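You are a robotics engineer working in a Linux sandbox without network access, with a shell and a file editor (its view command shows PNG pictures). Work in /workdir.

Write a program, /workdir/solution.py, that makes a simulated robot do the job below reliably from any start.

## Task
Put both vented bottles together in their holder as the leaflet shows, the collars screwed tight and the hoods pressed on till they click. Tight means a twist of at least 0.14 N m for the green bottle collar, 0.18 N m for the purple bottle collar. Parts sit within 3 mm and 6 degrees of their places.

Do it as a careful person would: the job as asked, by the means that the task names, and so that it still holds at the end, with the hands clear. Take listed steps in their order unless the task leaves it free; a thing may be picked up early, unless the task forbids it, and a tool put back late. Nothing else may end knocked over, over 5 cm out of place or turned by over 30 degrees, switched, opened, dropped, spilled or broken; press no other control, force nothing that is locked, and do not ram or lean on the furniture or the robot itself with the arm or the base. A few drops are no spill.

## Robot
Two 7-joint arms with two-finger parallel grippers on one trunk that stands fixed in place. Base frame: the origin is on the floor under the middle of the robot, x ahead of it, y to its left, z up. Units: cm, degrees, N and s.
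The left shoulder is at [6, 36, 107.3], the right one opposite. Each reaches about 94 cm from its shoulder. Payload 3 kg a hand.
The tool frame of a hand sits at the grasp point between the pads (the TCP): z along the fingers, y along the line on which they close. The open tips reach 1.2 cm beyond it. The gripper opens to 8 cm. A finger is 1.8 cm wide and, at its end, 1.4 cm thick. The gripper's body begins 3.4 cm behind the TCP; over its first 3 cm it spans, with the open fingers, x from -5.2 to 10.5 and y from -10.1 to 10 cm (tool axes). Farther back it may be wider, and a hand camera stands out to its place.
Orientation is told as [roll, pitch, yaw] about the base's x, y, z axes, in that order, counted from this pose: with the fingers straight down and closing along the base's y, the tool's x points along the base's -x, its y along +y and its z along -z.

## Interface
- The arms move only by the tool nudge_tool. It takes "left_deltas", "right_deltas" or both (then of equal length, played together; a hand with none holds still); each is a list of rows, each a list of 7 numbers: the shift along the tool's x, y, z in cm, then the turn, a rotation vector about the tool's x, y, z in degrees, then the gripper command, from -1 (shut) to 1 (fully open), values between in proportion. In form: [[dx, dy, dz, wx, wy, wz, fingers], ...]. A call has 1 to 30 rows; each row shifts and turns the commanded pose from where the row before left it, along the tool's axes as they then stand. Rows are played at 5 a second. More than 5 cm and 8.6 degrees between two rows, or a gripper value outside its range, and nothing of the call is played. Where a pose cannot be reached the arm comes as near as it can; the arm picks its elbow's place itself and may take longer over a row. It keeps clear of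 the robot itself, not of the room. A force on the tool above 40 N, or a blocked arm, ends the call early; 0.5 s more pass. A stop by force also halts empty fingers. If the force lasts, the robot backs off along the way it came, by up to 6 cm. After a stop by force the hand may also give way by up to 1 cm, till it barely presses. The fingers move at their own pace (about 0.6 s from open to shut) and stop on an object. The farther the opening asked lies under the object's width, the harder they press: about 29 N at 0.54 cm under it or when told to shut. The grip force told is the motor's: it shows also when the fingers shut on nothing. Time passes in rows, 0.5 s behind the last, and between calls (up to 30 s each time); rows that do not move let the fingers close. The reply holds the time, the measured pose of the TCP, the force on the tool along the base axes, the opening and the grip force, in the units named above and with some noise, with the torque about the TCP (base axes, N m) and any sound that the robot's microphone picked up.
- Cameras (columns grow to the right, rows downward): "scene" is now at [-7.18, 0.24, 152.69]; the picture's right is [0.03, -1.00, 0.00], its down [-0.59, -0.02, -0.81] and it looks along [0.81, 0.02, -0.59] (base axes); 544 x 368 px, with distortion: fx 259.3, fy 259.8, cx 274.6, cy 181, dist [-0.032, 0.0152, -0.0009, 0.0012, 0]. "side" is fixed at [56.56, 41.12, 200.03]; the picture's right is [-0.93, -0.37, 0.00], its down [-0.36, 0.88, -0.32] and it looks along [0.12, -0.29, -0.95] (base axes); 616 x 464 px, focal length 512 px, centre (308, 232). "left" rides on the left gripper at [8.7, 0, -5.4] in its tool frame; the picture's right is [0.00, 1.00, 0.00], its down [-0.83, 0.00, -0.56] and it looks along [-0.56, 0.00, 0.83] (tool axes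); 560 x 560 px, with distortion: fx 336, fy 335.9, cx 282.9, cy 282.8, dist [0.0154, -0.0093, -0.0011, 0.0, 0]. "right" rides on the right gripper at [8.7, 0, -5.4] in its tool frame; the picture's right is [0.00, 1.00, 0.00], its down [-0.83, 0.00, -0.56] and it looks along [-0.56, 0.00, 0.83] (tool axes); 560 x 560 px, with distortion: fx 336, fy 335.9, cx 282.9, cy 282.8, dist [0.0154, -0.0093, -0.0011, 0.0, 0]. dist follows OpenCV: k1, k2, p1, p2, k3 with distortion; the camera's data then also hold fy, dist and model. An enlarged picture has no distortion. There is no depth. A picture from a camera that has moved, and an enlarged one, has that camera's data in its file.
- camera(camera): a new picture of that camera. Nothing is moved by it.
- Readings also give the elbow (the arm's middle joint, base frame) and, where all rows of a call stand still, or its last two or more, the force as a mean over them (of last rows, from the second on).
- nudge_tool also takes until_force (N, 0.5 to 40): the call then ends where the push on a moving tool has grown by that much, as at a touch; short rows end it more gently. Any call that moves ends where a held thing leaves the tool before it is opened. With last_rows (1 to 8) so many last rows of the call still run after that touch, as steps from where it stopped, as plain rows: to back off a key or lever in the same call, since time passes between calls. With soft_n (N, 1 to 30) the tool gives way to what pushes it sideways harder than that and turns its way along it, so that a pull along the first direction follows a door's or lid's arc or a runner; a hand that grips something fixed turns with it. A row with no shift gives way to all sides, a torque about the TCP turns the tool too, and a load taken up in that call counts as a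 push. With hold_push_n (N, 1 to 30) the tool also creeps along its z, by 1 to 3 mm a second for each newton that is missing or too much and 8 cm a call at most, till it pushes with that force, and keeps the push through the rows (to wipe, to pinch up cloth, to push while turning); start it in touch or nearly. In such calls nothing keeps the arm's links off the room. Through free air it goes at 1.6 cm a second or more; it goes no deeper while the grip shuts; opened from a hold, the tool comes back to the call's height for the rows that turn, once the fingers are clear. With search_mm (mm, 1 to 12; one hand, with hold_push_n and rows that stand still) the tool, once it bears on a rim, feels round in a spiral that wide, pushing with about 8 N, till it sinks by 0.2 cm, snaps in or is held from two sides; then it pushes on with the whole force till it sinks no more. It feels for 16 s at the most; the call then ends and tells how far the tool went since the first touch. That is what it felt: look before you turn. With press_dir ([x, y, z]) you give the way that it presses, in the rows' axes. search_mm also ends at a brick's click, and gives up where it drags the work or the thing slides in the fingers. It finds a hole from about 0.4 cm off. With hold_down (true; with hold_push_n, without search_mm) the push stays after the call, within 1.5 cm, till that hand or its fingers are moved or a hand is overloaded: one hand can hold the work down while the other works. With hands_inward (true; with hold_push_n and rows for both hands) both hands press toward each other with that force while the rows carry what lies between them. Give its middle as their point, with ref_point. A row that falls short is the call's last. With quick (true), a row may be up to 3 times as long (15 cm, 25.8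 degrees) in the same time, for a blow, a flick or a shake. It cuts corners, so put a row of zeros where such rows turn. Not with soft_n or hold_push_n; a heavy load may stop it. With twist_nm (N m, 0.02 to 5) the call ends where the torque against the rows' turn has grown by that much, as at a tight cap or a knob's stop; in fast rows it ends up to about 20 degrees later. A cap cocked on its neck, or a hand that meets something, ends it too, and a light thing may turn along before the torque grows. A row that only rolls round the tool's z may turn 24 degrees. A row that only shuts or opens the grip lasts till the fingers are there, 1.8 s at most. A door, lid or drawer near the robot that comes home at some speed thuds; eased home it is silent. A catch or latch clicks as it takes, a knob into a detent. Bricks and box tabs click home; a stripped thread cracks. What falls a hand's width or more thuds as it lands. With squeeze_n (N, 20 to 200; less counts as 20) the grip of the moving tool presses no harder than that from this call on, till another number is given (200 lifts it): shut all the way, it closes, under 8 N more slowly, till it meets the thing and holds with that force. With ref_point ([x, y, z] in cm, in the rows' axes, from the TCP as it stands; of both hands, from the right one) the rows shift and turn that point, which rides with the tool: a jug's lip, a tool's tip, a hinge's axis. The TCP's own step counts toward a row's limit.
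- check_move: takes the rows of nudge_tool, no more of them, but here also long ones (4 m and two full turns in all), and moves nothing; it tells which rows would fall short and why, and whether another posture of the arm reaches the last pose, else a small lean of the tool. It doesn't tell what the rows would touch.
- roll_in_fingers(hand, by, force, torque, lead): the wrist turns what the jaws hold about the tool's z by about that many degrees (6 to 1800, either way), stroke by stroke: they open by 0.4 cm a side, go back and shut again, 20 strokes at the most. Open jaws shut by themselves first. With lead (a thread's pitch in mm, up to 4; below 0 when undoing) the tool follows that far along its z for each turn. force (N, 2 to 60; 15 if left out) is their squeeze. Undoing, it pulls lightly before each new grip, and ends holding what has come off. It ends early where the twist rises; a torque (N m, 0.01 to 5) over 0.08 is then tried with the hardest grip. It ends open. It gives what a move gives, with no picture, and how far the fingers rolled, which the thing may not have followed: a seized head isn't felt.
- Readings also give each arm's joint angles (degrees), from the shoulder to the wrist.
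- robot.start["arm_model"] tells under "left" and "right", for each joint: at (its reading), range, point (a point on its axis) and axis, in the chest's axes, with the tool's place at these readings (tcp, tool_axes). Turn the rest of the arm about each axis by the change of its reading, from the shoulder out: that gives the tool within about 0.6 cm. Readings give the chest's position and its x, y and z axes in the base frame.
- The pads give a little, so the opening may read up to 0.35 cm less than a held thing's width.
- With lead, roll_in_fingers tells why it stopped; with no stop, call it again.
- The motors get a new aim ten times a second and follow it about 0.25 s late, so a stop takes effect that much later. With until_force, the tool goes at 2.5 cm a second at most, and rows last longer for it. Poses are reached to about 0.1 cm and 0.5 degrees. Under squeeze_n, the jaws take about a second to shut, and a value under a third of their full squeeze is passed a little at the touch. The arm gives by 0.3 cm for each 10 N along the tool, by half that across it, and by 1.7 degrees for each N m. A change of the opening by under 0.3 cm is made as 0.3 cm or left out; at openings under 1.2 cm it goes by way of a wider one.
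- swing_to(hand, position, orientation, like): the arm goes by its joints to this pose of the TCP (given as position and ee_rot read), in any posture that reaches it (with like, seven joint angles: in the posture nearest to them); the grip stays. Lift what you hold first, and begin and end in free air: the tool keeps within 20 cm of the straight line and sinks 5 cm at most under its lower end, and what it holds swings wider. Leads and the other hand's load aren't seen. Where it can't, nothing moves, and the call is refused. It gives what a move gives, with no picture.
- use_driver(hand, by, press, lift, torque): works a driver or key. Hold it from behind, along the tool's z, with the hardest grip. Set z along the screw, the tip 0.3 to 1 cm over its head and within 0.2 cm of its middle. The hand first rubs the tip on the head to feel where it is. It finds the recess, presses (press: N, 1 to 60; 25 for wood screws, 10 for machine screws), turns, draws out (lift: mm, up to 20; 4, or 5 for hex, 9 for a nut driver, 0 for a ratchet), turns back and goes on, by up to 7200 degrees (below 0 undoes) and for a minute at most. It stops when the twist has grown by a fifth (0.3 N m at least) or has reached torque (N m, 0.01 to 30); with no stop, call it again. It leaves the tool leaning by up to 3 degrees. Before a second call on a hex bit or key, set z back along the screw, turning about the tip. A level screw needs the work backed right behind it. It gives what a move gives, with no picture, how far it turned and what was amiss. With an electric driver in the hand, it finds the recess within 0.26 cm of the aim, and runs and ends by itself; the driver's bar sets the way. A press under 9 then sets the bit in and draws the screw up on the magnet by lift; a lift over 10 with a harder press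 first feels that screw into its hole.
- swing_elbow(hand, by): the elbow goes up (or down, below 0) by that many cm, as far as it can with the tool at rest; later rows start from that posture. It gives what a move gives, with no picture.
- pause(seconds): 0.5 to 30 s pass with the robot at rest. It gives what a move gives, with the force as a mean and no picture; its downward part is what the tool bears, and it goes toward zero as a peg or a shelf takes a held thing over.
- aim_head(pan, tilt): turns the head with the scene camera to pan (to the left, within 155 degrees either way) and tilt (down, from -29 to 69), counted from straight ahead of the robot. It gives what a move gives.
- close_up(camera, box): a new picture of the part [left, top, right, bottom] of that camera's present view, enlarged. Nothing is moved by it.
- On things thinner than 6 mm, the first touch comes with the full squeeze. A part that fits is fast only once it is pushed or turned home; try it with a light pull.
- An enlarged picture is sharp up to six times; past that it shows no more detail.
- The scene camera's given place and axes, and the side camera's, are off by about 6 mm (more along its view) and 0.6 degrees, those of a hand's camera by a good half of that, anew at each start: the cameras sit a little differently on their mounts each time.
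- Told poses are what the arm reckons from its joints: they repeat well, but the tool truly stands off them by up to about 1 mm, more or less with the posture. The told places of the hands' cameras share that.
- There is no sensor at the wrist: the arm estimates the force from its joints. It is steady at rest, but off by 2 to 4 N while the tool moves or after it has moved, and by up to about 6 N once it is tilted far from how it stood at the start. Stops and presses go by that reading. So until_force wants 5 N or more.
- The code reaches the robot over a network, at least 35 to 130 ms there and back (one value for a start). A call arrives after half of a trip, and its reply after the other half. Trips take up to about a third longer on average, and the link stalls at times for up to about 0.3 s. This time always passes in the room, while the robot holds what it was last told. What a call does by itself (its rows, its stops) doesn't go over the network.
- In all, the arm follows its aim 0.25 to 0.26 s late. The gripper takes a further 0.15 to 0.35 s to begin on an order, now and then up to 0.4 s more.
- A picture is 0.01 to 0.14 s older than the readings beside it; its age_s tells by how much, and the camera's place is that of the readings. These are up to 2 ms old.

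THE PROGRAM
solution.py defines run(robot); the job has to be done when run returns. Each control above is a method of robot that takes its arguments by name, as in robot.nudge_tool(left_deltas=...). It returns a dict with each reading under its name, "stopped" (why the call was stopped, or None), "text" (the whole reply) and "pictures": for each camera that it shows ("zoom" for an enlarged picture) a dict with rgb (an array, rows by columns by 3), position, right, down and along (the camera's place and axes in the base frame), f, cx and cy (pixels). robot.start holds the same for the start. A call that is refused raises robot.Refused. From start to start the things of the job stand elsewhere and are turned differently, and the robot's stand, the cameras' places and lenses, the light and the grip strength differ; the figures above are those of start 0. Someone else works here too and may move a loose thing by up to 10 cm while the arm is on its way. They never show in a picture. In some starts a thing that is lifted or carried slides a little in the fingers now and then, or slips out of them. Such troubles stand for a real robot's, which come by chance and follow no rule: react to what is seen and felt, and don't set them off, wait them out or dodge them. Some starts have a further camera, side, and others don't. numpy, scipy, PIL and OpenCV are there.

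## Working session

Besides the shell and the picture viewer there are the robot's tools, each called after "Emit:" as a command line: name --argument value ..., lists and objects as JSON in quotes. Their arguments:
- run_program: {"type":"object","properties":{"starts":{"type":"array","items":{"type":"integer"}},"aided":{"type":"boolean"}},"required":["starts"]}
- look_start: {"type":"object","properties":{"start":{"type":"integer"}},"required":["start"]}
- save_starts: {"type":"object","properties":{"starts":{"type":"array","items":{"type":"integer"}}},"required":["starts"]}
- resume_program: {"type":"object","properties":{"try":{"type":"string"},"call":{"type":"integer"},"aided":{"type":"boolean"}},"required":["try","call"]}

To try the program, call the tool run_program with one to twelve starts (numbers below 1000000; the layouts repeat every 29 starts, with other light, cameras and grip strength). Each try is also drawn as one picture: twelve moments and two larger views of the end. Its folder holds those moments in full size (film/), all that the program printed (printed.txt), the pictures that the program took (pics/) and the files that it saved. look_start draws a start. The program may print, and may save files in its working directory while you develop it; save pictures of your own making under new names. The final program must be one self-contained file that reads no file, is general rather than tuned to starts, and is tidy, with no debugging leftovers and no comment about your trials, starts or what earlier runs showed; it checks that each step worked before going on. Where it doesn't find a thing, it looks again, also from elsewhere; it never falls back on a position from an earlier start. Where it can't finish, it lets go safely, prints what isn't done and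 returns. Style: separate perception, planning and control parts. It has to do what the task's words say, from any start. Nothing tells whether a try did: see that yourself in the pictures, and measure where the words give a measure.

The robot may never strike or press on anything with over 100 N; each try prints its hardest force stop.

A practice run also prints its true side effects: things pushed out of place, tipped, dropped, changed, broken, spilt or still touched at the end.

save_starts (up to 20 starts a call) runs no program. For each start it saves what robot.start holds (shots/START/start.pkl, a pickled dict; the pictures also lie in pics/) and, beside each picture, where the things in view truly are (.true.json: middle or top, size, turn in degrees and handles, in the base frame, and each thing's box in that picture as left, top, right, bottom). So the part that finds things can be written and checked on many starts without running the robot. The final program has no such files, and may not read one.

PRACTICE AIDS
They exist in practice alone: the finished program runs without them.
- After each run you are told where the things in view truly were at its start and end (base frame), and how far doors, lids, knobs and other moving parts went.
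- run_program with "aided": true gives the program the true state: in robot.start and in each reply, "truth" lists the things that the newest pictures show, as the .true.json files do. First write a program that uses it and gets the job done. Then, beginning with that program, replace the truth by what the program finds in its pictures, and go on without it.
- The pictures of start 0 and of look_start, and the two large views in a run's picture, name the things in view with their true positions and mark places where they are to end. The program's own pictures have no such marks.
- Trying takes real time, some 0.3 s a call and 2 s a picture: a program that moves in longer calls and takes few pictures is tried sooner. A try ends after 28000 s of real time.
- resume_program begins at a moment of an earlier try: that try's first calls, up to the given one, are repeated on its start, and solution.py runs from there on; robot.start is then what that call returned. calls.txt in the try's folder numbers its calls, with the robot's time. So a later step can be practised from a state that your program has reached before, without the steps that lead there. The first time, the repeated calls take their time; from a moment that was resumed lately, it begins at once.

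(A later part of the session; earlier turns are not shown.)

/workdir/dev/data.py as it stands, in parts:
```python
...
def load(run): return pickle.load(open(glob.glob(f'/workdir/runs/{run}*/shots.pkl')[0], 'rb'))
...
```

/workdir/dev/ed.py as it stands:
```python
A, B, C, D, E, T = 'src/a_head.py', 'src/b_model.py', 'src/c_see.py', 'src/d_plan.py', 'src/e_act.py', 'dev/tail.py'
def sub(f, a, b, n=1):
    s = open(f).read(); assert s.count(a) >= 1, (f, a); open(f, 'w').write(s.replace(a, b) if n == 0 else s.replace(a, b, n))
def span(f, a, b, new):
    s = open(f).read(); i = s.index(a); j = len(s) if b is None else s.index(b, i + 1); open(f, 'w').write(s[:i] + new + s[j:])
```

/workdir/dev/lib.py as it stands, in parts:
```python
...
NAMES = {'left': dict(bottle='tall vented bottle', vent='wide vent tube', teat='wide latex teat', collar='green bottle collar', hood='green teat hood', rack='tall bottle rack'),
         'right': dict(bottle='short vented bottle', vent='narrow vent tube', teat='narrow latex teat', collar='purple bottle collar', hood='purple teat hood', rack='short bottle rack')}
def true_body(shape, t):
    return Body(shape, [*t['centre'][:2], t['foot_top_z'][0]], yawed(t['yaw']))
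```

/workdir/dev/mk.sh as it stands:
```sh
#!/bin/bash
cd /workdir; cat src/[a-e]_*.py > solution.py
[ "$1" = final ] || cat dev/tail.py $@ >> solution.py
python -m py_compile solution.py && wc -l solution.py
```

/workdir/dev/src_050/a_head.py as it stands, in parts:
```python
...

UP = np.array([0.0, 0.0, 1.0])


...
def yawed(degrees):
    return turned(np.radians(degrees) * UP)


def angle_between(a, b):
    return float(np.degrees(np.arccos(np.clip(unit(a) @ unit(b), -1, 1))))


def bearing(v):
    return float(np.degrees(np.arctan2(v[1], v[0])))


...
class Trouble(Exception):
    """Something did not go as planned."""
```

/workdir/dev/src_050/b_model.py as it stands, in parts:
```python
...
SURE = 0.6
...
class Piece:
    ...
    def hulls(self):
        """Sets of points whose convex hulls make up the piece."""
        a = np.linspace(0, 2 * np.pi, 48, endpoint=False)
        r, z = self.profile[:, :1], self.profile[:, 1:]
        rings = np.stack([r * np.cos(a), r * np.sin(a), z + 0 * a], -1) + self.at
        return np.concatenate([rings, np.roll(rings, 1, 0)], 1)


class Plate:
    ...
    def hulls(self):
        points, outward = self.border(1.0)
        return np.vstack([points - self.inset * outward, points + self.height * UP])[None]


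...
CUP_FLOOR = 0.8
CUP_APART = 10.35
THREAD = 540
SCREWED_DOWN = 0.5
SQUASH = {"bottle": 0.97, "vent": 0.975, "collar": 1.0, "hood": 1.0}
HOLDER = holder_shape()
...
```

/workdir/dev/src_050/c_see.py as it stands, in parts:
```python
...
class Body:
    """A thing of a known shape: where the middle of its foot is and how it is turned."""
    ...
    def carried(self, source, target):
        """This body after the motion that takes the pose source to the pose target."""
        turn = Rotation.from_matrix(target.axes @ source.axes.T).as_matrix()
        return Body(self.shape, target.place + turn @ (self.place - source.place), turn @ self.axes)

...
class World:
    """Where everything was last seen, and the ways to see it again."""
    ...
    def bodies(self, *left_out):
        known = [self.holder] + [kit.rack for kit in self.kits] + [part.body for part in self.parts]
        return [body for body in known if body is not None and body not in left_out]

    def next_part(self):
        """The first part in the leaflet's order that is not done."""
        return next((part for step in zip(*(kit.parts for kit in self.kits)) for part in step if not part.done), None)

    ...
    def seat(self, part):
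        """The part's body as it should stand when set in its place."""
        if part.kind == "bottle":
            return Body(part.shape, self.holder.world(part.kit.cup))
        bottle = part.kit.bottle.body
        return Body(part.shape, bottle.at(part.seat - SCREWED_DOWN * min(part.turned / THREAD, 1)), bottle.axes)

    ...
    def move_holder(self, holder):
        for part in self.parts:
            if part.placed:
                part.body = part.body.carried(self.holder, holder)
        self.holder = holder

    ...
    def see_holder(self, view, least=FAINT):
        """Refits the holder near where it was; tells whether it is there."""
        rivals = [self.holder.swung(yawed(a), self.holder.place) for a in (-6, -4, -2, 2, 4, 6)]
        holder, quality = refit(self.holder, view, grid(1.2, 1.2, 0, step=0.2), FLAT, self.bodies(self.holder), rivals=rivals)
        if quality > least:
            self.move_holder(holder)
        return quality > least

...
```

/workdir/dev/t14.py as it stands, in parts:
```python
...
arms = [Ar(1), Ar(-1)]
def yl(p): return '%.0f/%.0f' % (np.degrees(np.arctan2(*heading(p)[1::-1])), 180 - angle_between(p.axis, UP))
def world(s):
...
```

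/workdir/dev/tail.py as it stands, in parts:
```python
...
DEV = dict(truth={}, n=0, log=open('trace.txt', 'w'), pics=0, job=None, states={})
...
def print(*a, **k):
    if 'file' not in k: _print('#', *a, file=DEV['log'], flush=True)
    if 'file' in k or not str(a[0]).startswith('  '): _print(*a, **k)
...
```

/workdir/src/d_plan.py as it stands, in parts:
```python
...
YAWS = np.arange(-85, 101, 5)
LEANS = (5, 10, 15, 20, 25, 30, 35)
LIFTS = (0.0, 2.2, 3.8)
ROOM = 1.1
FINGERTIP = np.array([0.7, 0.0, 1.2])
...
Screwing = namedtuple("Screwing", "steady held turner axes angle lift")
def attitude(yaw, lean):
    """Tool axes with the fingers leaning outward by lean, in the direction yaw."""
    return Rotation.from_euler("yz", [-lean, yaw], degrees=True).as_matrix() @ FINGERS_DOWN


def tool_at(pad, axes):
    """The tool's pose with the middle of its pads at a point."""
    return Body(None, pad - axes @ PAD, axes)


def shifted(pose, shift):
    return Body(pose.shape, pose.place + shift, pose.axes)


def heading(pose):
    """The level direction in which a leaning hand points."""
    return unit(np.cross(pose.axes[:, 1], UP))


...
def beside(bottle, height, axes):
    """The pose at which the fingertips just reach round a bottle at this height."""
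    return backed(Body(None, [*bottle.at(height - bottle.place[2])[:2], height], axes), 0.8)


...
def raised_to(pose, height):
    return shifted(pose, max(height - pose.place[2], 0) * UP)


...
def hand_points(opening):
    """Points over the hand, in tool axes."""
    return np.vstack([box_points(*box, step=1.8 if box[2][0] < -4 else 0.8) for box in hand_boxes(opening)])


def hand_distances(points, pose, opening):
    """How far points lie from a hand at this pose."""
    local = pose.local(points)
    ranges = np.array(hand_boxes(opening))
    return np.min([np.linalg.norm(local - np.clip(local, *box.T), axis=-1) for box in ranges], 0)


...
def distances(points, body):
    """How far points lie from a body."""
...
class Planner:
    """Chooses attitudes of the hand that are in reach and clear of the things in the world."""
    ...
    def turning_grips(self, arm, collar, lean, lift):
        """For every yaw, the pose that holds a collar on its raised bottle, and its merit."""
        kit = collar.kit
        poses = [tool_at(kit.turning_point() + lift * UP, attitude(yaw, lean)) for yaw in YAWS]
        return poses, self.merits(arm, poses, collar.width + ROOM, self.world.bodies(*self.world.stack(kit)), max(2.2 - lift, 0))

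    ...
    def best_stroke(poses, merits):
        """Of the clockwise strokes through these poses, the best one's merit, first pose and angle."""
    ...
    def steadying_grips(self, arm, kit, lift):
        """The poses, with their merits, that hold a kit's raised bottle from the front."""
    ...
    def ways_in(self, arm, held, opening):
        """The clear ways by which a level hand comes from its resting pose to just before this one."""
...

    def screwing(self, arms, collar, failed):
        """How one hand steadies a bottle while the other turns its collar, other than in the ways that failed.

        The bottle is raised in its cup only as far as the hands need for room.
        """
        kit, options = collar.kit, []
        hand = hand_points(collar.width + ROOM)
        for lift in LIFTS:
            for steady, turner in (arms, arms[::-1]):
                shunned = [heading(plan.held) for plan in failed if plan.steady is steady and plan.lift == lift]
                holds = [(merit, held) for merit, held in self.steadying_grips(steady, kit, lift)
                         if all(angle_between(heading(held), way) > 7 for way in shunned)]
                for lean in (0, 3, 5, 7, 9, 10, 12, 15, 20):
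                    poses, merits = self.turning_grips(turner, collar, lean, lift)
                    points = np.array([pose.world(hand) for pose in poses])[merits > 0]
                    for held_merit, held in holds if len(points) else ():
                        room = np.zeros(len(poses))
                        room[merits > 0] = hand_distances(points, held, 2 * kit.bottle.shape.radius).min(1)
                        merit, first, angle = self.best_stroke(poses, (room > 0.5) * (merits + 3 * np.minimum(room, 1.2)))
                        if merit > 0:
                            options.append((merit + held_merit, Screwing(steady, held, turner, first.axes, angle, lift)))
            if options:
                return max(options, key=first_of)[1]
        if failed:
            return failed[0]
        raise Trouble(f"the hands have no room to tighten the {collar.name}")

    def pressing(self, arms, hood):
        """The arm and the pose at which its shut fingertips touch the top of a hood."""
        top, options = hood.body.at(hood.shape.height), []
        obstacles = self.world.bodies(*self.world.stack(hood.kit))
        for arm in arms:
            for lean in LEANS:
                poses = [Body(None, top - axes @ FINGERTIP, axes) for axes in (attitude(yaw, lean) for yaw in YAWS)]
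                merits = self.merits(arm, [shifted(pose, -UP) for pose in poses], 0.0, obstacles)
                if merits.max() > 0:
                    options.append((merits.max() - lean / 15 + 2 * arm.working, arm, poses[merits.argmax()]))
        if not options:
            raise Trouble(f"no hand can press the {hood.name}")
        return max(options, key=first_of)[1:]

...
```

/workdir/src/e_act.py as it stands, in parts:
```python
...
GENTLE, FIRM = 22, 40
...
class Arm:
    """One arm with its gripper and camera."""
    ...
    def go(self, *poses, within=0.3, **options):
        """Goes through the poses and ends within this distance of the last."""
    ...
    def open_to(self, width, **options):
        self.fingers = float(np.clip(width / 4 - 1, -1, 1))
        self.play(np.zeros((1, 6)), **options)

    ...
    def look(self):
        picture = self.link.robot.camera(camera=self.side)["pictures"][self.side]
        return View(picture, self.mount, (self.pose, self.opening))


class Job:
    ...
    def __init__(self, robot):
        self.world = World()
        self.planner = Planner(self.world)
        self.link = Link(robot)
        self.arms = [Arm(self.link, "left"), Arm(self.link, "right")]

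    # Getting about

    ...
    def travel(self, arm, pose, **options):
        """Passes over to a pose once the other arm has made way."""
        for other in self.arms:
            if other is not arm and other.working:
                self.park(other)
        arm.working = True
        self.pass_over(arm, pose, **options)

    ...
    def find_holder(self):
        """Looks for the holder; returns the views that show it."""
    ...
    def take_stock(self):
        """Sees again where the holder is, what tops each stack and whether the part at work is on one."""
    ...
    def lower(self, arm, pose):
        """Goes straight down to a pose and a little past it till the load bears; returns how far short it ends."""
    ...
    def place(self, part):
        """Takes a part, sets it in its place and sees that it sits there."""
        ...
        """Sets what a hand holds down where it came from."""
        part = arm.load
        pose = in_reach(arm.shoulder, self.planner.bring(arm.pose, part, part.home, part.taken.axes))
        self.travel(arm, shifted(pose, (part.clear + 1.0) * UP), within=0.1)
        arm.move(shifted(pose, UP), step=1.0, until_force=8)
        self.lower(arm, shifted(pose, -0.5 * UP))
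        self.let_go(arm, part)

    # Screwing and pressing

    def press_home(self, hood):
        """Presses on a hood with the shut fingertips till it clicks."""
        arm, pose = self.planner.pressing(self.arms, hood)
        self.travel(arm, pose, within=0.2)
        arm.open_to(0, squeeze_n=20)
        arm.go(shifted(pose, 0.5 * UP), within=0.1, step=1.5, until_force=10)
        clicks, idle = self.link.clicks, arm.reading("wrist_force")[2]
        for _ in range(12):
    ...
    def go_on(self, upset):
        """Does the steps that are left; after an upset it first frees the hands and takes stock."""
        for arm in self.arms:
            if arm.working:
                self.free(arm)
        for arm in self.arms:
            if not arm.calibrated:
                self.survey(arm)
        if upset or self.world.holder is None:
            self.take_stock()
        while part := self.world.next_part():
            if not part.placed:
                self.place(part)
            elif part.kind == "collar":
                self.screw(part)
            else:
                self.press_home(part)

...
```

```bash
cd /workdir; for r in 007 008 009 010 011 012; do echo "== $r"; tail -14 runs/${r}_*/printed.txt | cut -c1-330; done
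```

```text
== 007
  stopped: stopped in row 7 (right hand): the force on the tool changed by as much as was asked; the commanded pose now l
down t 100.8 right [77.34, -2.27, 105.38] [-0.1, -25.5, 55.3] F [1.6, 1.5, -1.9] T [-0.11, 0.36, -0.14] w 2.07 24.2
   short 0.9499999999999886
   T [77.3, -2.3, 105.5] 1 -166.0 [103.5, 107.6]
   released narrow latex teat [77.4, -2.3, 104.5] 0 -166.0 [102.5, 106.5]
grip t 113.4 left [67.01, 25.12, 93.34] [-0.4, -25.2, -40.2] F [-0.2, 0.9, 0.2] T [-0.01, 0.3, 0.06] w 2.64 16.6
   off [ 0.13 -0.2  -1.7 ] tilt 0
   err [-0.4  -0.07  0.16]
  stopped: stopped in row 7 (left hand): the force on the tool changed by as much as was asked; the commanded pose now li
down t 122.2 left [75.76, 7.95, 108.68] [-0.3, -24.9, -25.5] F [-0.1, 1.8, 1.5] T [-0.12, 0.33, -0.13] w 2.26 18.5
   short 1.210000000000008
   T [76.0, 7.8, 108.8] 0 -163.0 [106.7, 110.8]
   > heard: thud
   released wide latex teat [74.6, 1.8, 93.1] 116 153.0 [89.7, 96.4]
== 008
   T [77.5, -2.5, 104.5] 0 -164.0 [102.5, 106.5]
   released narrow latex teat [77.5, -2.5, 104.5] 0 -164.0 [102.5, 106.5]
   settle [ 0.01 -0.03 -0.06] [-0.06 -0.21 -0.36]
   settle [ 0.04 -0.05  0.02] [-0.08  0.33  0.07]
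   settle [-0.05  0.    0.03] [ 0.41 -0.21  0.11]
   settle [0.04 0.   0.01] [-0.06 -0.21  0.14]
grip t 122.7 left [67.27, 25.2, 93.32] [0.3, -25.1, -40.2] F [-0.4, 1.2, 1.0] T [0.08, 0.34, -0.13] w 3.1 3.1
  stopped: stopped in row 2 (left hand): the held thing left the tool; the commanded pose is now the measured one
   off [-0.04 -0.09 -1.75] tilt 0
   settle [-0.02  0.02 -0.01] [-0.04  0.13 -0.04]
down t 130.6 left [76.34, 7.95, 107.3] [0.1, -25.2, -25.1] F [-1.3, 2.6, 5.5] T [-0.17, 0.14, -0.15] w 3.06 1.9
   short -0.21981404864739318
   T [76.4, 7.9, 107.5] 0 -164.0 [105.5, 109.5]
   released wide latex teat [76.4, 7.8, 107.5] 0 -164.0 [105.5, 109.5]
== 009
grip t 148.0 left [74.68, 24.03, 93.48] [-0.5, -25.2, -9.9] F [1.0, -2.1, 23.1] T [-0.87, 0.58, 0.03] w 5.22 34.9
   off [ 0.11 -0.01 -1.91] tilt 1
  stopped: stopped in row 16 (left hand): the force on the tool changed by as much as was asked; the commanded pose now l
down t 160.5 left [76.17, 7.72, 106.73] [-0.1, -25.1, 10.4] F [0.9, 2.5, 1.9] T [-0.17, 0.25, 0.01] w 5.22 34.2
   short 0.1500000000000199
   T [76.3, 7.7, 105.7] 1 -159.0 [104.6, 106.9]
   T collar [76.3, 7.7] y-159 t1 104.6 | bottle [76.3, 7.8] y-116 t1 91.8 | teat [76.3, 7.8] y-163 t1 105.5 | holder [76.9, 2.7] y-84 t0 91.0
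spin t 163.9 left [76.24, 7.81, 106.71] [-0.2, -25.2, -14.8] F [0.6, 1.7, 7.9] T [-0.03, 0.24, 0.06] w 5.22 35.1
   T collar [76.4, 7.7] y176 t0 104.6 | bottle [76.4, 7.8] y-120 t0 91.8 | teat [76.4, 7.8] y-167 t0 105.5 | holder [76.9, 2.7] y-84 t0 91.0
spin t 166.8 left [76.24, 7.89, 106.68] [-0.2, -25.3, -39.9] F [-0.4, 0.1, 8.3] T [0.02, 0.46, -0.12] w 5.22 34.5
   T collar [76.4, 7.8] y151 t0 104.6 | bottle [76.4, 7.8] y-122 t0 91.8 | teat [76.4, 7.8] y-169 t0 105.5 | holder [76.9, 2.7] y-84 t0 91.0
spin t 169.8 left [76.29, 7.88, 106.66] [-0.2, -25.1, -64.8] F [2.3, 0.5, 7.9] T [0.25, 0.23, -0.09] w 5.22 34.7
   T collar [76.3, 7.7] y126 t0 104.6 | bottle [76.4, 7.7] y-123 t0 91.8 | teat [76.4, 7.7] y-170 t0 105.5 | holder [76.9, 2.7] y-84 t0 91.0
== 010
spin t 234.5 left [76.42, 7.75, 106.23] [-0.5, -25.4, -64.7] F [-1.0, 2.8, 10.2] T [0.07, 0.13, 0.01] w 5.3 35.1
   T collar [76.5, 7.6] y113 t1 104.2 | bottle [76.5, 7.6] y-131 t1 91.8 | teat [76.5, 7.5] y-177 t1 105.5 | holder [76.9, 2.6] y-85 t0 91.0
grip t 243.7 left [76.37, 7.6, 106.28] [-0.1, -24.9, 10.0] F [-0.4, 2.1, 0.6] T [0.04, 0.17, -0.06] w 5.24 34.9
spin t 247.9 left [76.44, 7.77, 106.16] [-0.2, -25.0, -64.9] F [-1.0, 0.9, 9.8] T [-0.3, 0.32, -0.09] w 5.24 34.9
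   T collar [76.4, 7.6] y39 t0 104.2 | bottle [76.5, 7.7] y-132 t0 91.8 | teat [76.5, 7.6] y-178 t0 105.5 | holder [76.9, 2.6] y-85 t0 91.0
grip t 257.4 left [76.25, 7.61, 106.29] [-0.2, -25.3, 9.8] F [-0.6, 2.2, -0.6] T [-0.06, 0.31, -0.04] w 5.24 35.3
spin t 261.7 left [76.43, 7.82, 106.18] [-0.2, -25.3, -65.1] F [-0.4, 1.3, 9.3] T [-0.13, 0.27, -0.06] w 5.24 35.0
   T collar [76.5, 7.6] y-34 t0 104.1 | bottle [76.5, 7.6] y-132 t0 91.8 | teat [76.6, 7.6] y-178 t0 105.5 | holder [76.9, 2.6] y-85 t0 91.0
grip t 269.8 left [76.4, 7.61, 106.09] [0.0, -24.8, 10.1] F [2.7, 1.5, 1.6] T [0.1, 0.64, -0.14] w 5.3 34.9
spin t 274.0 left [76.49, 7.78, 105.97] [0.2, -25.3, -65.2] F [-0.5, -0.8, 11.5] T [0.21, 0.32, 0.05] w 5.3 35.6
   T collar [76.5, 7.7] y-108 t0 104.1 | bottle [76.5, 7.7] y-152 t0 91.8 | teat [76.5, 7.6] y162 t0 105.4 | holder [76.9, 2.6] y-85 t0 91.0
grip t 282.6 left [76.36, 7.68, 106.16] [0.2, -25.0, 9.9] F [1.5, 1.8, 0.4] T [0.0, 0.36, 0.0] w 5.28 35.1
spin t 286.8 left [76.47, 7.91, 106.11] [0.2, -25.4, -65.0] F [1.9, 2.9, 6.5] T [0.07, -0.09, -0.02] w 5.28 34.7
   T collar [76.6, 7.7] y177 t0 104.1 | bottle [76.6, 7.7] y136 t0 91.8 | teat [76.5, 7.6] y89 t0 105.4 | holder [76.9, 2.6] y-85 t0 91.0
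== 011
push 20 yaw 20.3 F [-1.5, 3.3, 17.6] T [-0.14, 0.33, 0.1] rel 40 bottle 111 holder -85 z 104.1
  stopped: stopped in row 2 (left hand): the torque grew by the amount asked; the commanded pose is now the measured one
  tw 0.1 yaw 19.4 F [1.0, 1.0, 1.0] T [-0.01, 0.32, 0.02] rel 39 bottle 111 holder -85 z 104.1
  stopped: stopped in row 3 (left hand): the torque grew by the amount asked; the commanded pose is now the measured one
  tw 0.2 yaw 18.6 F [1.6, 1.7, 0.5] T [-0.1, 0.29, 0.04] rel 39 bottle 111 holder -85 z 104.1
  stopped: stopped in row 7 (left hand): the torque grew by the amount asked; the commanded pose is now the measured one
  tw 0.3 yaw 9.1 F [-1.8, 1.4, 1.6] T [-0.08, 0.06, -0.08] rel 34 bottle 107 holder -85 z 104.1
push 30 yaw 19.9 F [-2.8, 1.6, 28.4] T [0.07, 0.44, 0.02] rel 34 bottle 108 holder -85 z 104.1
  stopped: stopped in row 2 (left hand): the torque grew by the amount asked; the commanded pose is now the measured one
  tw 0.1 yaw 19.5 F [0.3, 0.5, 2.8] T [0.05, 0.35, -0.08] rel 34 bottle 108 holder -85 z 104.1
  stopped: stopped in row 3 (left hand): the torque grew by the amount asked; the commanded pose is now the measured one
  tw 0.2 yaw 17.2 F [1.0, 1.4, 0.6] T [-0.12, 0.3, -0.05] rel 34 bottle 106 holder -85 z 104.1
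  stopped: stopped in row 4 (left hand): the torque grew by the amount asked; the commanded pose is now the measured one
  tw 0.3 yaw 12.1 F [1.3, 0.5, 1.0] T [0.1, 0.32, -0.12] rel 34 bottle 101 holder -85 z 104.1
== 012
0 [(0.15, 0.07, 1), (0.12, -0.01, 1), (0.1, 0.0, 0), (0.08, -0.14, 0)] rel 41 bottle 136 holder -85 z 104.1
  stopped: stopped in row 3 (left hand): the torque grew by the amount asked; the commanded pose is now the measured one
5 [(0.22, 0.05, 2)] rel 37 bottle 108 holder -85 z 104.1
  stopped: stopped in row 3 (left hand): the torque grew by the amount asked; the commanded pose is now the measured one
10 [(0.3, -0.03, 11), (0.26, 0.05, 2)] rel 35 bottle 72 holder -85 z 104.1
  stopped: stopped in row 3 (left hand): the torque grew by the amount asked; the commanded pose is now the measured one
15 [(0.4, 0.03, 12), (0.35, 0.01, 16), (0.3, 0.05, 2)] rel 35 bottle 26 holder -85 z 104.1
  stopped: stopped in row 2 (left hand): the torque grew by the amount asked; the commanded pose is now the measured one
20 [(0.5, 0.06, 22), (0.45, -0.03, 16), (0.4, 0.03, 17), (0.35, 0.15, 16), (0.3, -0.05, 23), (0.26, -0.03, 2)] rel 32 bottle -37 holder -86 z 104.1
  stopped: stopped in row 3 (left hand): the torque grew by the amount asked; the commanded pose is now the measured one
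25 [(0.6, 0.2, 30), (0.55, 0.15, 23), (0.5, -0.05, 26), (0.45, 0.09, 3)] rel 31 bottle -89 holder -86 z 104.1
  stopped: stopped in row 3 (left hand): the torque grew by the amount asked; the commanded pose is now the measured one
30 [(0.8, 0.19, 25), (0.7, 0.12, 30), (0.6, 0.25, 26), (0.55, 0.3, 34), (0.5, 0.03, 34), (0.45, 0.05, 31), (0.4, 0.01, 4)] rel 23 bottle -150 holder -87 z 104.1
```

```bash
cd /workdir; ls runs/050_start71; grep -h "TRUTH" runs/04*/trace.txt | grep -i "holder\|rack" | cut -c1-170 | head; grep -h "Trouble" runs/04[2-9]*/printed.txt runs/050*/printed.txt | sort | uniq -c | sort -rn | head -30; python - <<'E'
import json,glob
for f in sorted(glob.glob('shots/0/pics/*side*.true.json')+glob.glob('shots/0/*side*.true.json'))[:1]:
    d=json.load(open(f)); 
    for t in (d if isinstance(d,list) else d.get('things',d)): print(str(t)[:260])
E
```

```text
calls.txt
film
film.png
looks.pkl
pics
printed.txt
solution.py
trace.txt
#    TRUTH 433 short bottle rack [75.9, -24.2, 94.7] -> [75.7, -25.1, 94.7] tilt 0 yaw -73->-72
     12 Trouble: a pose was out of reach
      5 Trouble: the green bottle is not to be found
      4 Trouble: the purple collar does not go in
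      4 Trouble: the purple bottle does not go in
      4 Trouble: the hands have no room to tighten the purple collar
      3 Trouble: the purple teat slipped out of the fingers
      3 <run_path>.Trouble: the fingers did not shut on the green collar
      3     raise Trouble(f"the fingers did not shut on the {collar.name}")
      2 Trouble: the purple teat has been moved
      2 Trouble: the purple hood has been moved
      2 Trouble: the green teat slipped out of the fingers
      2 Trouble: the green hood has been moved
      1 Trouble: the purple hood has shifted
      1 Trouble: the purple hood does not sit in its place
      1 Trouble: the purple collar has shifted
      1 Trouble: the purple collar has been moved
      1 Trouble: the purple bottle slipped out of the fingers
      1 Trouble: the left hand met something
      1 Trouble: the green teat does not sit in its place
      1 Trouble: the green collar slipped out of the fingers
      1 Trouble: the green collar is not where it was
      1 Trouble: the green collar has been moved
      1 Trouble: the green collar does not go in
      1 Trouble: the green bottle has shifted
      1 Trouble: no hand can take the green vent
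      1 <run_path>.Trouble: the green collar is not where it was
      1     raise Trouble(f"the {collar.name} is not where it was")
{'name': 'twin bottle holder', 'centre': [75.0, 1.8, 92.8], 'size': [19.0, 8.4, 3.6], 'yaw': -65.0, 'tilt': 0, 'foot_top_z': [91.0, 94.6], 'box': [278, 161, 319, 240]}
{'name': 'tall vented bottle', 'centre': [76.0, 28.5, 98.1], 'size': [5.6, 5.6, 13.5], 'yaw': -91.0, 'tilt': 0, 'foot_top_z': [91.4, 104.9], 'box': [225, 282, 259, 319]}
{'name': 'wide vent tube', 'centre': [76.6, 36.5, 98.1], 'size': [4.4, 4.4, 11.6], 'yaw': 179.0, 'tilt': 0, 'foot_top_z': [92.3, 103.9], 'box': [207, 322, 231, 346]}
{'name': 'wide latex teat', 'centre': [68.4, 20.6, 93.4], 'size': [4.4, 4.4, 4.0], 'yaw': 179.0, 'tilt': 0, 'foot_top_z': [91.4, 95.4], 'box': [283, 275, 304, 296]}
{'name': 'short vented bottle', 'centre': [78.7, -25.6, 96.6], 'size': [4.6, 4.6, 10.5], 'yaw': -85.0, 'tilt': 0, 'foot_top_z': [91.4, 101.9], 'box': [318, 64, 338, 104]}
{'name': 'narrow vent tube', 'centre': [79.9, -33.6, 96.6], 'size': [3.4, 3.4, 8.6], 'yaw': -175.0, 'tilt': 0, 'foot_top_z': [92.3, 100.9], 'box': [328, 42, 343, 55]}
{'name': 'narrow latex teat', 'centre': [70.5, -18.4, 93.4], 'size': [3.4, 3.4, 4.0], 'yaw': -175.0, 'tilt': 0, 'foot_top_z': [91.4, 95.4], 'box': [341, 122, 356, 139]}
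{'name': 'green bottle collar', 'centre': [75.9, 20.0, 92.5], 'size': [5.4, 5.4, 2.2], 'yaw': 179.0, 'tilt': 0, 'foot_top_z': [91.4, 93.6], 'box': [250, 256, 275, 283]}
{'name': 'green teat hood', 'centre': [68.0, 28.6, 93.6], 'size': [5.4, 5.4, 4.5], 'yaw': 179.0, 'tilt': 0, 'foot_top_z': [91.4, 95.9], 'box': [267, 306, 294, 334]}
{'name': 'purple bottle collar', 'centre': [77.9, -17.2, 92.5], 'size': [4.4, 4.4, 2.2], 'yaw': -175.0, 'tilt': 0, 'foot_top_z': [91.4, 93.6], 'box': [308, 115, 327, 135]}
{'name': 'purple teat hood', 'centre': [70.7, -26.4, 93.6], 'size': [4.4, 4.4, 4.5], 'yaw': -175.0, 'tilt': 0, 'foot_top_z': [91.4, 95.9], 'box': [350, 90, 369, 113]}
{'name': 'short bottle rack', 'centre': [74.6, -25.5, 94.7], 'size': [25.0, 17.0, 7.5], 'yaw': -85.0, 'tilt': 0, 'foot_top_z': [91.0, 98.5], 'box': [295, 52, 388, 155]}
{'name': 'tall bottle rack', 'centre': [72.0, 28.0, 96.2], 'size': [25.0, 17.0, 10.5], 'yaw': -91.0, 'tilt': 0, 'foot_top_z': [91.0, 101.5], 'box': [204, 245, 322, 382]}
```

View /workdir/runs/051_start64/film.png

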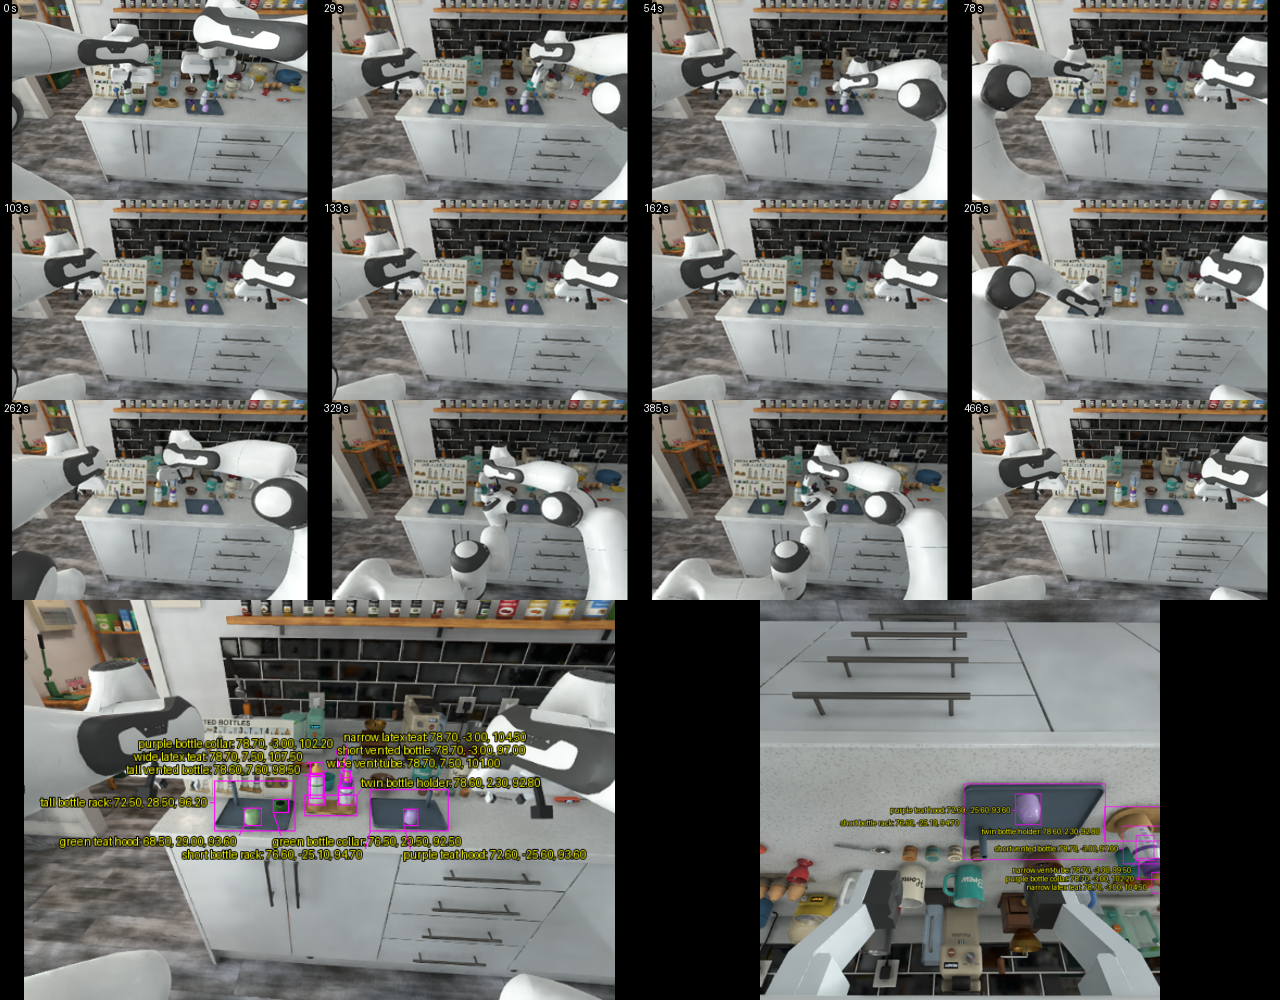

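```bash
cd /workdir; cat dev/t14.py | head -40; cat dev/t21.py
```

```text
exec(open('/workdir/dev/lib.py').read())
import time, json
class Ar:
    def __init__(s, sg): s.shoulder = np.array([6, 36*sg, 107.3]); s.side = 'LR'[sg < 0]
arms = [Ar(1), Ar(-1)]
def yl(p): return '%.0f/%.0f' % (np.degrees(np.arctan2(*heading(p)[1::-1])), 180 - angle_between(p.axis, UP))
def world(s):
    T = {}
    for f in glob.glob(f'/workdir/shots/{s}/pics/*.true.json'):
        j = json.load(open(f)); j = j if isinstance(j, list) else j['things']
        for t in j: T[t['name']] = t
    w = World(); h = T['twin bottle holder']; w.holder = true_body(HOLDER, h)
    for k, side in zip(w.kits, ('right', 'left')):
        k.rack = true_body(k.rack_shape, T[NAMES[side]['rack']])
        for p in k.parts:
            if p.kind == 'hood' or p.name == 'green collar': p.body = true_body(p.shape, T[NAMES[side][p.kind]])
            else: p.body = w.seat(p); p.placed = True
    return w, h
if __name__ == '__main__':
  for s in range(15):
    w, h = world(s); P = Planner(w); kit = w.kits[0]; collar = kit.collar; bottle = kit.bottle.body
    out = '%d %s %g' % (s, h['centre'][:2], h['yaw'])
    hand = hand_points(collar.width + ROOM)
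    TG = {(a.side, lean): P.turning_grips(a, collar, lean) for a in arms for lean in range(0, 31, 5)}
    TP = {k: np.array([p.world(hand) for p in v[0]]) for k, v in TG.items()}
    for z, lean in ((8.0, 66), (8.4, 69)):
        opts = []
        for steady, turner in (arms, arms[::-1]):
            for yaw in range(-45, 91, 5):
                pose = backed(Body(None, [*bottle.middle[:2], 91 + z], attitude(yaw, lean)), 0.9)
                m = P.merits(steady, [backed(pose, b) for b in (0, 3, 7, 11)], 2*(bottle.shape.radius+ROOM), w.bodies()).min()
                if m <= 0: continue
                for tl in range(0, 31, 5):
                    poses, merits = TG[turner.side, tl]; ok = merits > 0
                    if not ok.any(): continue
                    room = np.full(len(ok), -1.0); room[ok] = hand_distances(TP[turner.side, tl][ok], pose, 4.6).min(1)
                    me, p, ang = P.best_stroke(poses, np.where(room > 0.3, merits + 3*np.minimum(room, 1.2), -1) * ok)
                    if me > 0:
                        i = poses.index(p); j = i - ang//5
                        opts.append((me + m, 'hold %s %s m%.1f turn %s %d room %.1f m%.1f' % (steady.side, yl(pose), m, yl(p), ang, room[j:i+1].min(), merits[j:i+1].min())))
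exec(open('/workdir/dev/t14.py').read().split("if __name__")[0])
for a, sg in zip(arms, (1, -1)): a.sign = sg
import itertools
part = int(sys.argv[1])
for yaw in (-62, -75, -90, -108)[part::2]:
  for y in (-2, 5):
    out = 'yaw %d y %d:' % (yaw, y)
    for x in (68, 73, 77, 79, 81):
        w, h = world(6); w.move_holder(Body(HOLDER, [x, y, 91], yawed(yaw))); P = Planner(w); out += ' | %d' % x
        for k in w.kits:
            if k.colour == 'green': k.collar.body = w.seat(k.collar); k.collar.placed = True
            try: p = P.screwing(arms, k.collar, [])
            except Trouble: out += ' FAIL'; continue
            held = beside(k.bottle.body, p.held.place[2], p.held.axes)
            n = len(list(P.ways_in(p.steady, held, 2*(k.bottle.shape.radius+ROOM))))
            out += ' %s%.0f/%d/%g%s' % (p.steady.side, bearing(heading(p.held)), p.angle, p.lift, '' if n > 1 else '(ways %d)' % n)
    print(out, flush=True)
```

```bash
cd /workdir; cat > dev/t23.py <<'E'
exec(open('/workdir/dev/t14.py').read().split("if __name__")[0])
for a, sg in zip(arms, (1, -1)): a.sign = sg
part = int(sys.argv[1]); LIFTS = (0.0,)
for yaw in (-75, -85, -95, -105, -115, -125)[part::2]:
  for y in (-6, -3, 0):
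    out = 'yaw %4d cup y %2d:' % (yaw, y)
    for x in (69, 71, 72, 73, 74, 75, 76):
        w, h = world(6); R = yawed(yaw); c = np.array([x, y, 91]) - R @ [CUP_APART/2, 0, 0]
        w.move_holder(Body(HOLDER, c, R)); P = Planner(w); k = w.kits[0]
        try: p = P.screwing(arms, k.collar, [])
        except Trouble: out += ' |%d ---     ' % x; continue
        out += ' |%d %s%2.0f/%2d/%d' % (x, p.steady.side, bearing(heading(p.held)), p.angle, angle_between(p.axes[:, 2], -UP))
    print(out, flush=True)
E
(python dev/t23.py 0 > dev/out/a.txt &  python dev/t23.py 1 > dev/out/b.txt; wait); cat dev/out/a.txt dev/out/b.txt | sort -k2,2nr -k5,5n
```

```text
yaw  -75 cup y -6: |69 R50/25/0 |71 R50/25/0 |72 ---      |73 ---      |74 ---      |75 ---      |76 ---     
yaw  -75 cup y -3: |69 R55/30/0 |71 R55/30/0 |72 R55/30/0 |73 ---      |74 ---      |75 ---      |76 ---     
yaw  -75 cup y  0: |69 R55/30/0 |71 R55/30/0 |72 R55/30/0 |73 R55/30/0 |74 R55/30/0 |75 ---      |76 ---     
yaw  -85 cup y -6: |69 R50/35/0 |71 R50/35/0 |72 L20/15/0 |73 L20/15/0 |74 L25/15/0 |75 L25/15/0 |76 L25/15/0
yaw  -85 cup y -3: |69 R55/45/0 |71 R55/45/0 |72 R55/45/0 |73 L25/15/0 |74 L25/15/0 |75 L25/15/0 |76 L25/15/0
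yaw  -85 cup y  0: |69 R55/45/0 |71 R55/45/0 |72 R55/45/0 |73 R55/45/0 |74 R55/45/0 |75 ---      |76 ---     
yaw  -95 cup y -6: |69 R50/50/0 |71 L20/15/0 |72 L20/15/0 |73 L20/15/0 |74 L25/20/0 |75 L25/20/0 |76 L25/20/0
yaw  -95 cup y -3: |69 R50/50/0 |71 R50/50/0 |72 L25/20/0 |73 L25/20/0 |74 L25/20/0 |75 L25/20/0 |76 L25/20/0
yaw  -95 cup y  0: |69 R50/50/0 |71 R50/50/0 |72 R50/50/0 |73 R50/50/0 |74 R50/50/0 |75 ---      |76 ---     
yaw -105 cup y -6: |69 L20/25/0 |71 L20/25/0 |72 L20/25/0 |73 L20/25/0 |74 L25/30/0 |75 L25/30/0 |76 L25/30/0
yaw -105 cup y -3: |69 R40/50/0 |71 L25/30/0 |72 L25/30/0 |73 L25/30/0 |74 L25/30/0 |75 L25/30/0 |76 L25/30/0
yaw -105 cup y  0: |69 R40/50/0 |71 R40/50/0 |72 R40/50/0 |73 R40/50/0 |74 R40/50/0 |75 ---      |76 ---     
yaw -115 cup y -6: |69 L20/35/0 |71 L20/35/0 |72 L20/35/0 |73 L20/35/0 |74 L25/40/0 |75 L25/40/0 |76 L25/40/0
yaw -115 cup y -3: |69 R30/50/0 |71 L25/40/0 |72 L25/40/0 |73 L25/40/0 |74 L25/40/0 |75 L25/40/0 |76 L25/40/0
yaw -115 cup y  0: |69 R30/50/0 |71 R30/50/0 |72 R30/50/0 |73 R30/50/0 |74 R30/50/0 |75 ---      |76 ---     
yaw -125 cup y -6: |69 L20/45/0 |71 L20/45/0 |72 L20/45/0 |73 L20/45/0 |74 L25/50/0 |75 L25/50/0 |76 L25/50/0
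yaw -125 cup y -3: |69 R25/50/0 |71 L25/50/0 |72 L25/50/0 |73 L25/50/0 |74 L25/50/0 |75 L25/50/0 |76 L25/50/0
yaw -125 cup y  0: |69 R30/50/0 |71 R25/50/0 |72 R25/50/0 |73 R25/50/0 |74 R25/50/0 |75 ---      |76 ---     
```

```bash
cd /workdir; cp -r src dev/src_051; python - <<'E'
exec(open('dev/ed.py').read())
span(D, '    def screwing(self, arms, collar, failed):', '    def pressing(', '''    def screwings(self, arms, collar, lift, failed=()):
        """The new ways, with their merits, in which one hand steadies a bottle while the other turns its collar."""
        kit, hand = collar.kit, hand_points(collar.width + ROOM)
        for steady, turner in (arms, arms[::-1]):
            shunned = [heading(plan.held) for plan in failed if plan.steady is steady and plan.lift == lift]
            holds = [(merit, held) for merit, held in self.steadying_grips(steady, kit, lift)
                     if all(angle_between(heading(held), way) > 7 for way in shunned)]
            for lean in TURNING_LEANS:
                poses, merits = self.turning_grips(turner, collar, lean, lift)
                points = np.array([pose.world(hand) for pose in poses])[merits > 0]
                for held_merit, held in holds if len(points) else ():
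                    room = np.zeros(len(poses))
                    room[merits > 0] = hand_distances(points, held, 2 * kit.bottle.shape.radius).min(1)
                    merit, first, angle = self.best_stroke(poses, (room > 0.5) * (merits + 3 * np.minimum(room, 1.2)))
                    if merit > 0:
                        yield merit + held_merit, Screwing(steady, held, turner, first.axes, angle, lift)

    def screwing(self, arms, collar, failed):
        """The best way to tighten a collar; its bottle is raised in the cup only if the hands have no room otherwise."""
        for lift in LIFTS:
            if options := list(self.screwings(arms, collar, lift, failed)):
                return max(options, key=first_of)[1]
        if failed:
            return failed[0]
        raise Trouble(f"the hands have no room to tighten the {collar.name}")

    def leaves_room(self, arms, holder):
        """Whether, with the holder there or a little farther off, the short bottle could be tightened as it stands."""
        future = World()
        future.counter, future.holder = self.world.counter, shifted(holder, 0.6 * AHEAD)
        while not (part := future.next_part()).placed:
            part.body, part.placed = future.seat(part), True
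        return any(Planner(future).screwings(arms, part, 0.0))

    def holder_place(self, arms):
        """Where the holder should stand: where it is, or drawn a little nearer with its narrow cup leading."""
        holder, others = self.world.holder, self.world.bodies(self.world.holder)
        yaw = bearing(holder.axes[:, 0])
        axes = yawed(np.clip(np.sign(yaw) * HANDY_YAW - yaw, -MOST_TURN, MOST_TURN)) @ holder.axes
        rim = HOLDER.pieces[0].hulls()[0]
        nearer = [Body(HOLDER, holder.place - draw * AHEAD, axes) for draw in DRAWS]
        places = [holder] + [place for place in nearer if all(distances(place.world(rim), body).min() > 0.6 for body in others)]
        return next((place for place in places if self.leaves_room(arms, place)), places[-1])

    def cup_grip(self, arms, goal):
        """The arm and the pose with which to take the holder by its narrow cup and set it as goal stands."""
        holder, options = self.world.holder, []
        obstacles = self.world.bodies()
        for arm in arms:
            for lean in LEANS:
                poses = [tool_at(holder.world(CUP_HOLD), attitude(yaw, lean)) for yaw in YAWS]
                at_goal = [pose.carried(holder, goal) for pose in poses]
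                merits = np.minimum(self.merits(arm, poses, CUP_WIDTH + ROOM, obstacles, 4.0),
                                    self.merits(arm, at_goal, CUP_WIDTH + ROOM, self.world.bodies(holder), 4.0))
                if merits.max() > 0:
                    options.append((merits.max() - abs(lean - 15) / 25 + arm.working, arm, poses[merits.argmax()]))
        if not options:
            raise Trouble("no hand can take the holder")
        return max(options, key=first_of)[1:]

''')
sub(D, 'LIFTS = (0.0, 2.2, 3.8)\n', '''TURNING_LEANS = (0, 3, 5, 7, 9, 10, 12, 15, 20)
LIFTS = (0.0, 2.2, 3.8)
DRAWS = (0.0, 1.0, 2.0, 3.0, 4.0)
HANDY_YAW = 103
MOST_TURN = 22
''')
sub(A, 'UP = np.array([0.0, 0.0, 1.0])\n', 'AHEAD = np.array([1.0, 0.0, 0.0])\nUP = np.array([0.0, 0.0, 1.0])\n')
sub(B, 'CUP_APART = 10.35\n', 'CUP_APART = 10.35\nCUP_WIDTH = 5.96\nCUP_HOLD = np.array([CUP_APART / 2, 0.0, 2.6])\n')
sub(E, '''    # Screwing and pressing
''', '''    def draw_holder_near(self):
        """Moves the empty holder a few centimetres if it stands too far off for both hands to work on a bottle."""
        world = self.world
        goal = self.planner.holder_place(self.arms)
        if goal is world.holder:
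            return
        arm, pose = self.planner.cup_grip(self.arms, goal)
        arm.fingers = (CUP_WIDTH + ROOM) / 4 - 1
        self.travel(arm, pose, within=0.2)
        for lift in (3.5, 0.0):
            old = world.holder
            if not world.see_holder(arm.look()) or np.linalg.norm(world.holder.place - old.place) > 0.5:
                raise Trouble("the holder has been moved")
            pose, goal = pose.carried(old, world.holder), goal.carried(old, world.holder)
            over = shifted(pose, lift * UP)
            arm.go(raised_to(over, arm.pose.place[2]), over, within=0.1, step=2.0, until_force=10)
        arm.open_to(0, squeeze_n=FIRM)
        if abs(arm.opening - CUP_WIDTH) > 0.5:
            raise Trouble("the fingers did not shut on the holder")
        self.holder_settled = True
        pose = arm.pose.carried(world.holder, goal)
        arm.go(shifted(arm.pose, 0.3 * UP), shifted(pose, 0.3 * UP), within=0.15, step=0.5, until_force=10)
        self.lower(arm, shifted(pose, 0.2 * UP))
        world.move_holder(goal)
        arm.open_to(CUP_WIDTH + ROOM)
        arm.go(shifted(pose, 5 * UP), step=2.0)
        if not world.see_holder(arm.look(), SURE):
            self.find_holder()

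    # Screwing and pressing
''')
sub(E, '''        self.arms = [Arm(self.link, "left"), Arm(self.link, "right")]
''', '''        self.arms = [Arm(self.link, "left"), Arm(self.link, "right")]
        self.holder_settled = False
''')
sub(E, '''            self.take_stock()
        while part''', '''            self.take_stock()
        if not self.holder_settled:
            self.draw_holder_near()
            self.holder_settled = True
        while part''')
E
dev/mk.sh; cat > dev/t24.py <<'E'
exec(open('/workdir/dev/t14.py').read().split("if __name__")[0])
for a, sg in zip(arms, (1, -1)): a.sign = sg; a.working = sg < 0
def start_world(s):
    T = {}
    for f in glob.glob(f'/workdir/shots/{s}/pics/*.true.json'):
        j = json.load(open(f)); j = j if isinstance(j, list) else j['things']
        for t in j: T[t['name']] = t
    w = World(); h = T['twin bottle holder']; w.holder = true_body(HOLDER, h)
    for k, side in zip(w.kits, ('right', 'left')):
        k.rack = true_body(k.rack_shape, T[NAMES[side]['rack']])
        for p in k.parts: p.body = true_body(p.shape, T[NAMES[side][p.kind]])
    return w, h
for s in range(15)[int(sys.argv[1])::2]:
    w, h = start_world(s); P = Planner(w); t = time.process_time()
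    goal = P.holder_place(arms); out = '%2d %s %g' % (s, h['centre'][:2], h['yaw'])
    if goal is not w.holder:
        arm, pose = P.cup_grip(arms, goal)
        gap = min(distances(goal.world(HOLDER.pieces[0].hulls()[0]), b).min() for b in w.bodies(w.holder))
        out += ' -> draw %.1f yaw %.0f gap %.1f grip %s %s' % (w.holder.place[0]-goal.place[0], bearing(goal.axes[:, 0]), gap, arm.side, yl(pose))
    out += ' %.1fs' % (time.process_time()-t)
    w, h = world(s); w.move_holder(goal); P = Planner(w)
    for k in w.kits:
        if k.colour == 'green': k.collar.body = w.seat(k.collar); k.collar.placed = True
        p = P.screwing(arms, k.collar, []); held = beside(k.bottle.body, p.held.place[2], p.held.axes)
        n = len(list(P.ways_in(p.steady, held, 2*(k.bottle.shape.radius+ROOM))))
        out += ' | lift %.1f hold %s %s turn %s %d ways %d' % (p.lift, p.steady.side, yl(p.held), yl(Body(None, UP, p.axes)), p.angle, n)
    print(out, flush=True)
E
(python dev/t24.py 0 > dev/out/a.txt &  python dev/t24.py 1 > dev/out/b.txt; wait); cat dev/out/a.txt dev/out/b.txt | sort -n
```

```text
1976 solution.py
 0 [75.0, 1.8] -65 -> draw 0.0 yaw -87 gap 4.1 grip R 25/15 2.3s | lift 0.0 hold L 25/69 turn 50/0 15 ways 5 | lift 0.0 hold R 0/74 turn 35/3 75 ways 5
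 1 [76.9, 2.7] -85 -> draw 1.0 yaw -103 gap 2.7 grip R 10/15 3.7s | lift 0.0 hold L 25/69 turn 50/0 30 ways 5 | lift 0.0 hold R -15/74 turn 20/9 70 ways 5
 2 [73.3, 3.1] -98 0.2s | lift 0.0 hold L 25/69 turn 50/0 25 ways 5 | lift 0.0 hold R -10/74 turn 25/0 75 ways 5
 3 [78.8, 1.5] -74 -> draw 3.0 yaw -96 gap 3.8 grip R 25/15 5.3s | lift 0.0 hold L 25/69 turn 50/0 20 ways 5 | lift 0.0 hold R -20/74 turn 15/7 70 ways 5
 4 [78.1, 4.7] -87 -> draw 3.0 yaw -103 gap 1.9 grip R 25/15 6.1s | lift 0.0 hold R 35/69 turn 60/0 40 ways 5 | lift 0.0 hold R -15/74 turn 20/3 70 ways 5
 5 [74.4, 2.9] -92 0.2s | lift 0.0 hold L 25/69 turn 50/0 20 ways 5 | lift 0.0 hold R -5/74 turn 30/0 75 ways 5
 6 [78.6, 2.3] -91 -> draw 3.0 yaw -103 gap 4.0 grip R 25/15 5.7s | lift 0.0 hold L 25/69 turn 50/0 30 ways 5 | lift 0.0 hold R -20/74 turn 15/7 70 ways 5
 7 [76.6, 4.2] -103 -> draw 2.0 yaw -103 gap 3.8 grip R 25/15 5.5s | lift 0.0 hold L 25/69 turn 50/0 30 ways 5 | lift 0.0 hold R -15/74 turn 20/3 70 ways 5
 8 [70.1, 4.4] -84 0.2s | lift 0.0 hold R 40/69 turn 65/0 25 ways 5 | lift 0.0 hold R 5/74 turn 40/0 75 ways 5
 9 [78.6, 2.8] -99 -> draw 3.0 yaw -103 gap 3.5 grip R 15/15 5.8s | lift 0.0 hold L 25/69 turn 50/0 30 ways 5 | lift 0.0 hold R -15/74 turn 20/7 70 ways 5
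10 [71.3, -1.0] -92 0.2s | lift 0.0 hold L 20/69 turn 45/0 15 ways 5 | lift 0.0 hold R -5/74 turn 30/0 75 ways 5
11 [72.0, 3.4] -95 0.2s | lift 0.0 hold R 45/69 turn 70/0 45 ways 5 | lift 0.0 hold R -5/74 turn 30/0 75 ways 5
12 [76.1, 2.2] -87 -> draw 0.0 yaw -103 gap 3.4 grip R 25/15 2.4s | lift 0.0 hold L 25/69 turn 50/0 30 ways 5 | lift 0.0 hold R -20/74 turn 15/9 70 ways 5
13 [70.3, 5.2] -86 0.2s | lift 0.0 hold R 55/69 turn 80/0 45 ways 5 | lift 0.0 hold R 5/74 turn 40/0 75 ways 5
14 [69.2, 4.4] -101 0.2s | lift 0.0 hold R 40/69 turn 65/0 45 ways 5 | lift 0.0 hold R -10/74 turn 25/0 75 ways 5
```

```bash
cd /workdir; python - <<'E'
exec(open('dev/ed.py').read())
sub(E, "        self.holder_settled = False\n", "        self.holder_tries = 2\n")
sub(E, "        self.holder_settled = True\n        pose = arm", "        self.holder_tries = 0\n        pose = arm")
sub(E, '''        if not self.holder_settled:
            self.draw_holder_near()
            self.holder_settled = True
''', '''        if self.holder_tries:
            self.holder_tries -= 1
            self.draw_holder_near()
            self.holder_tries = 0
''')
E
cat > dev/x21.py <<'E'

_np = World.next_part
def next_part(self):
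    p = _np(self)
    return None if DEV['job'] and self is DEV['job'].world and p.kind == 'vent' else p
World.next_part = next_part
E
dev/mk.sh dev/x21.py
```

```text
1983 solution.py
```

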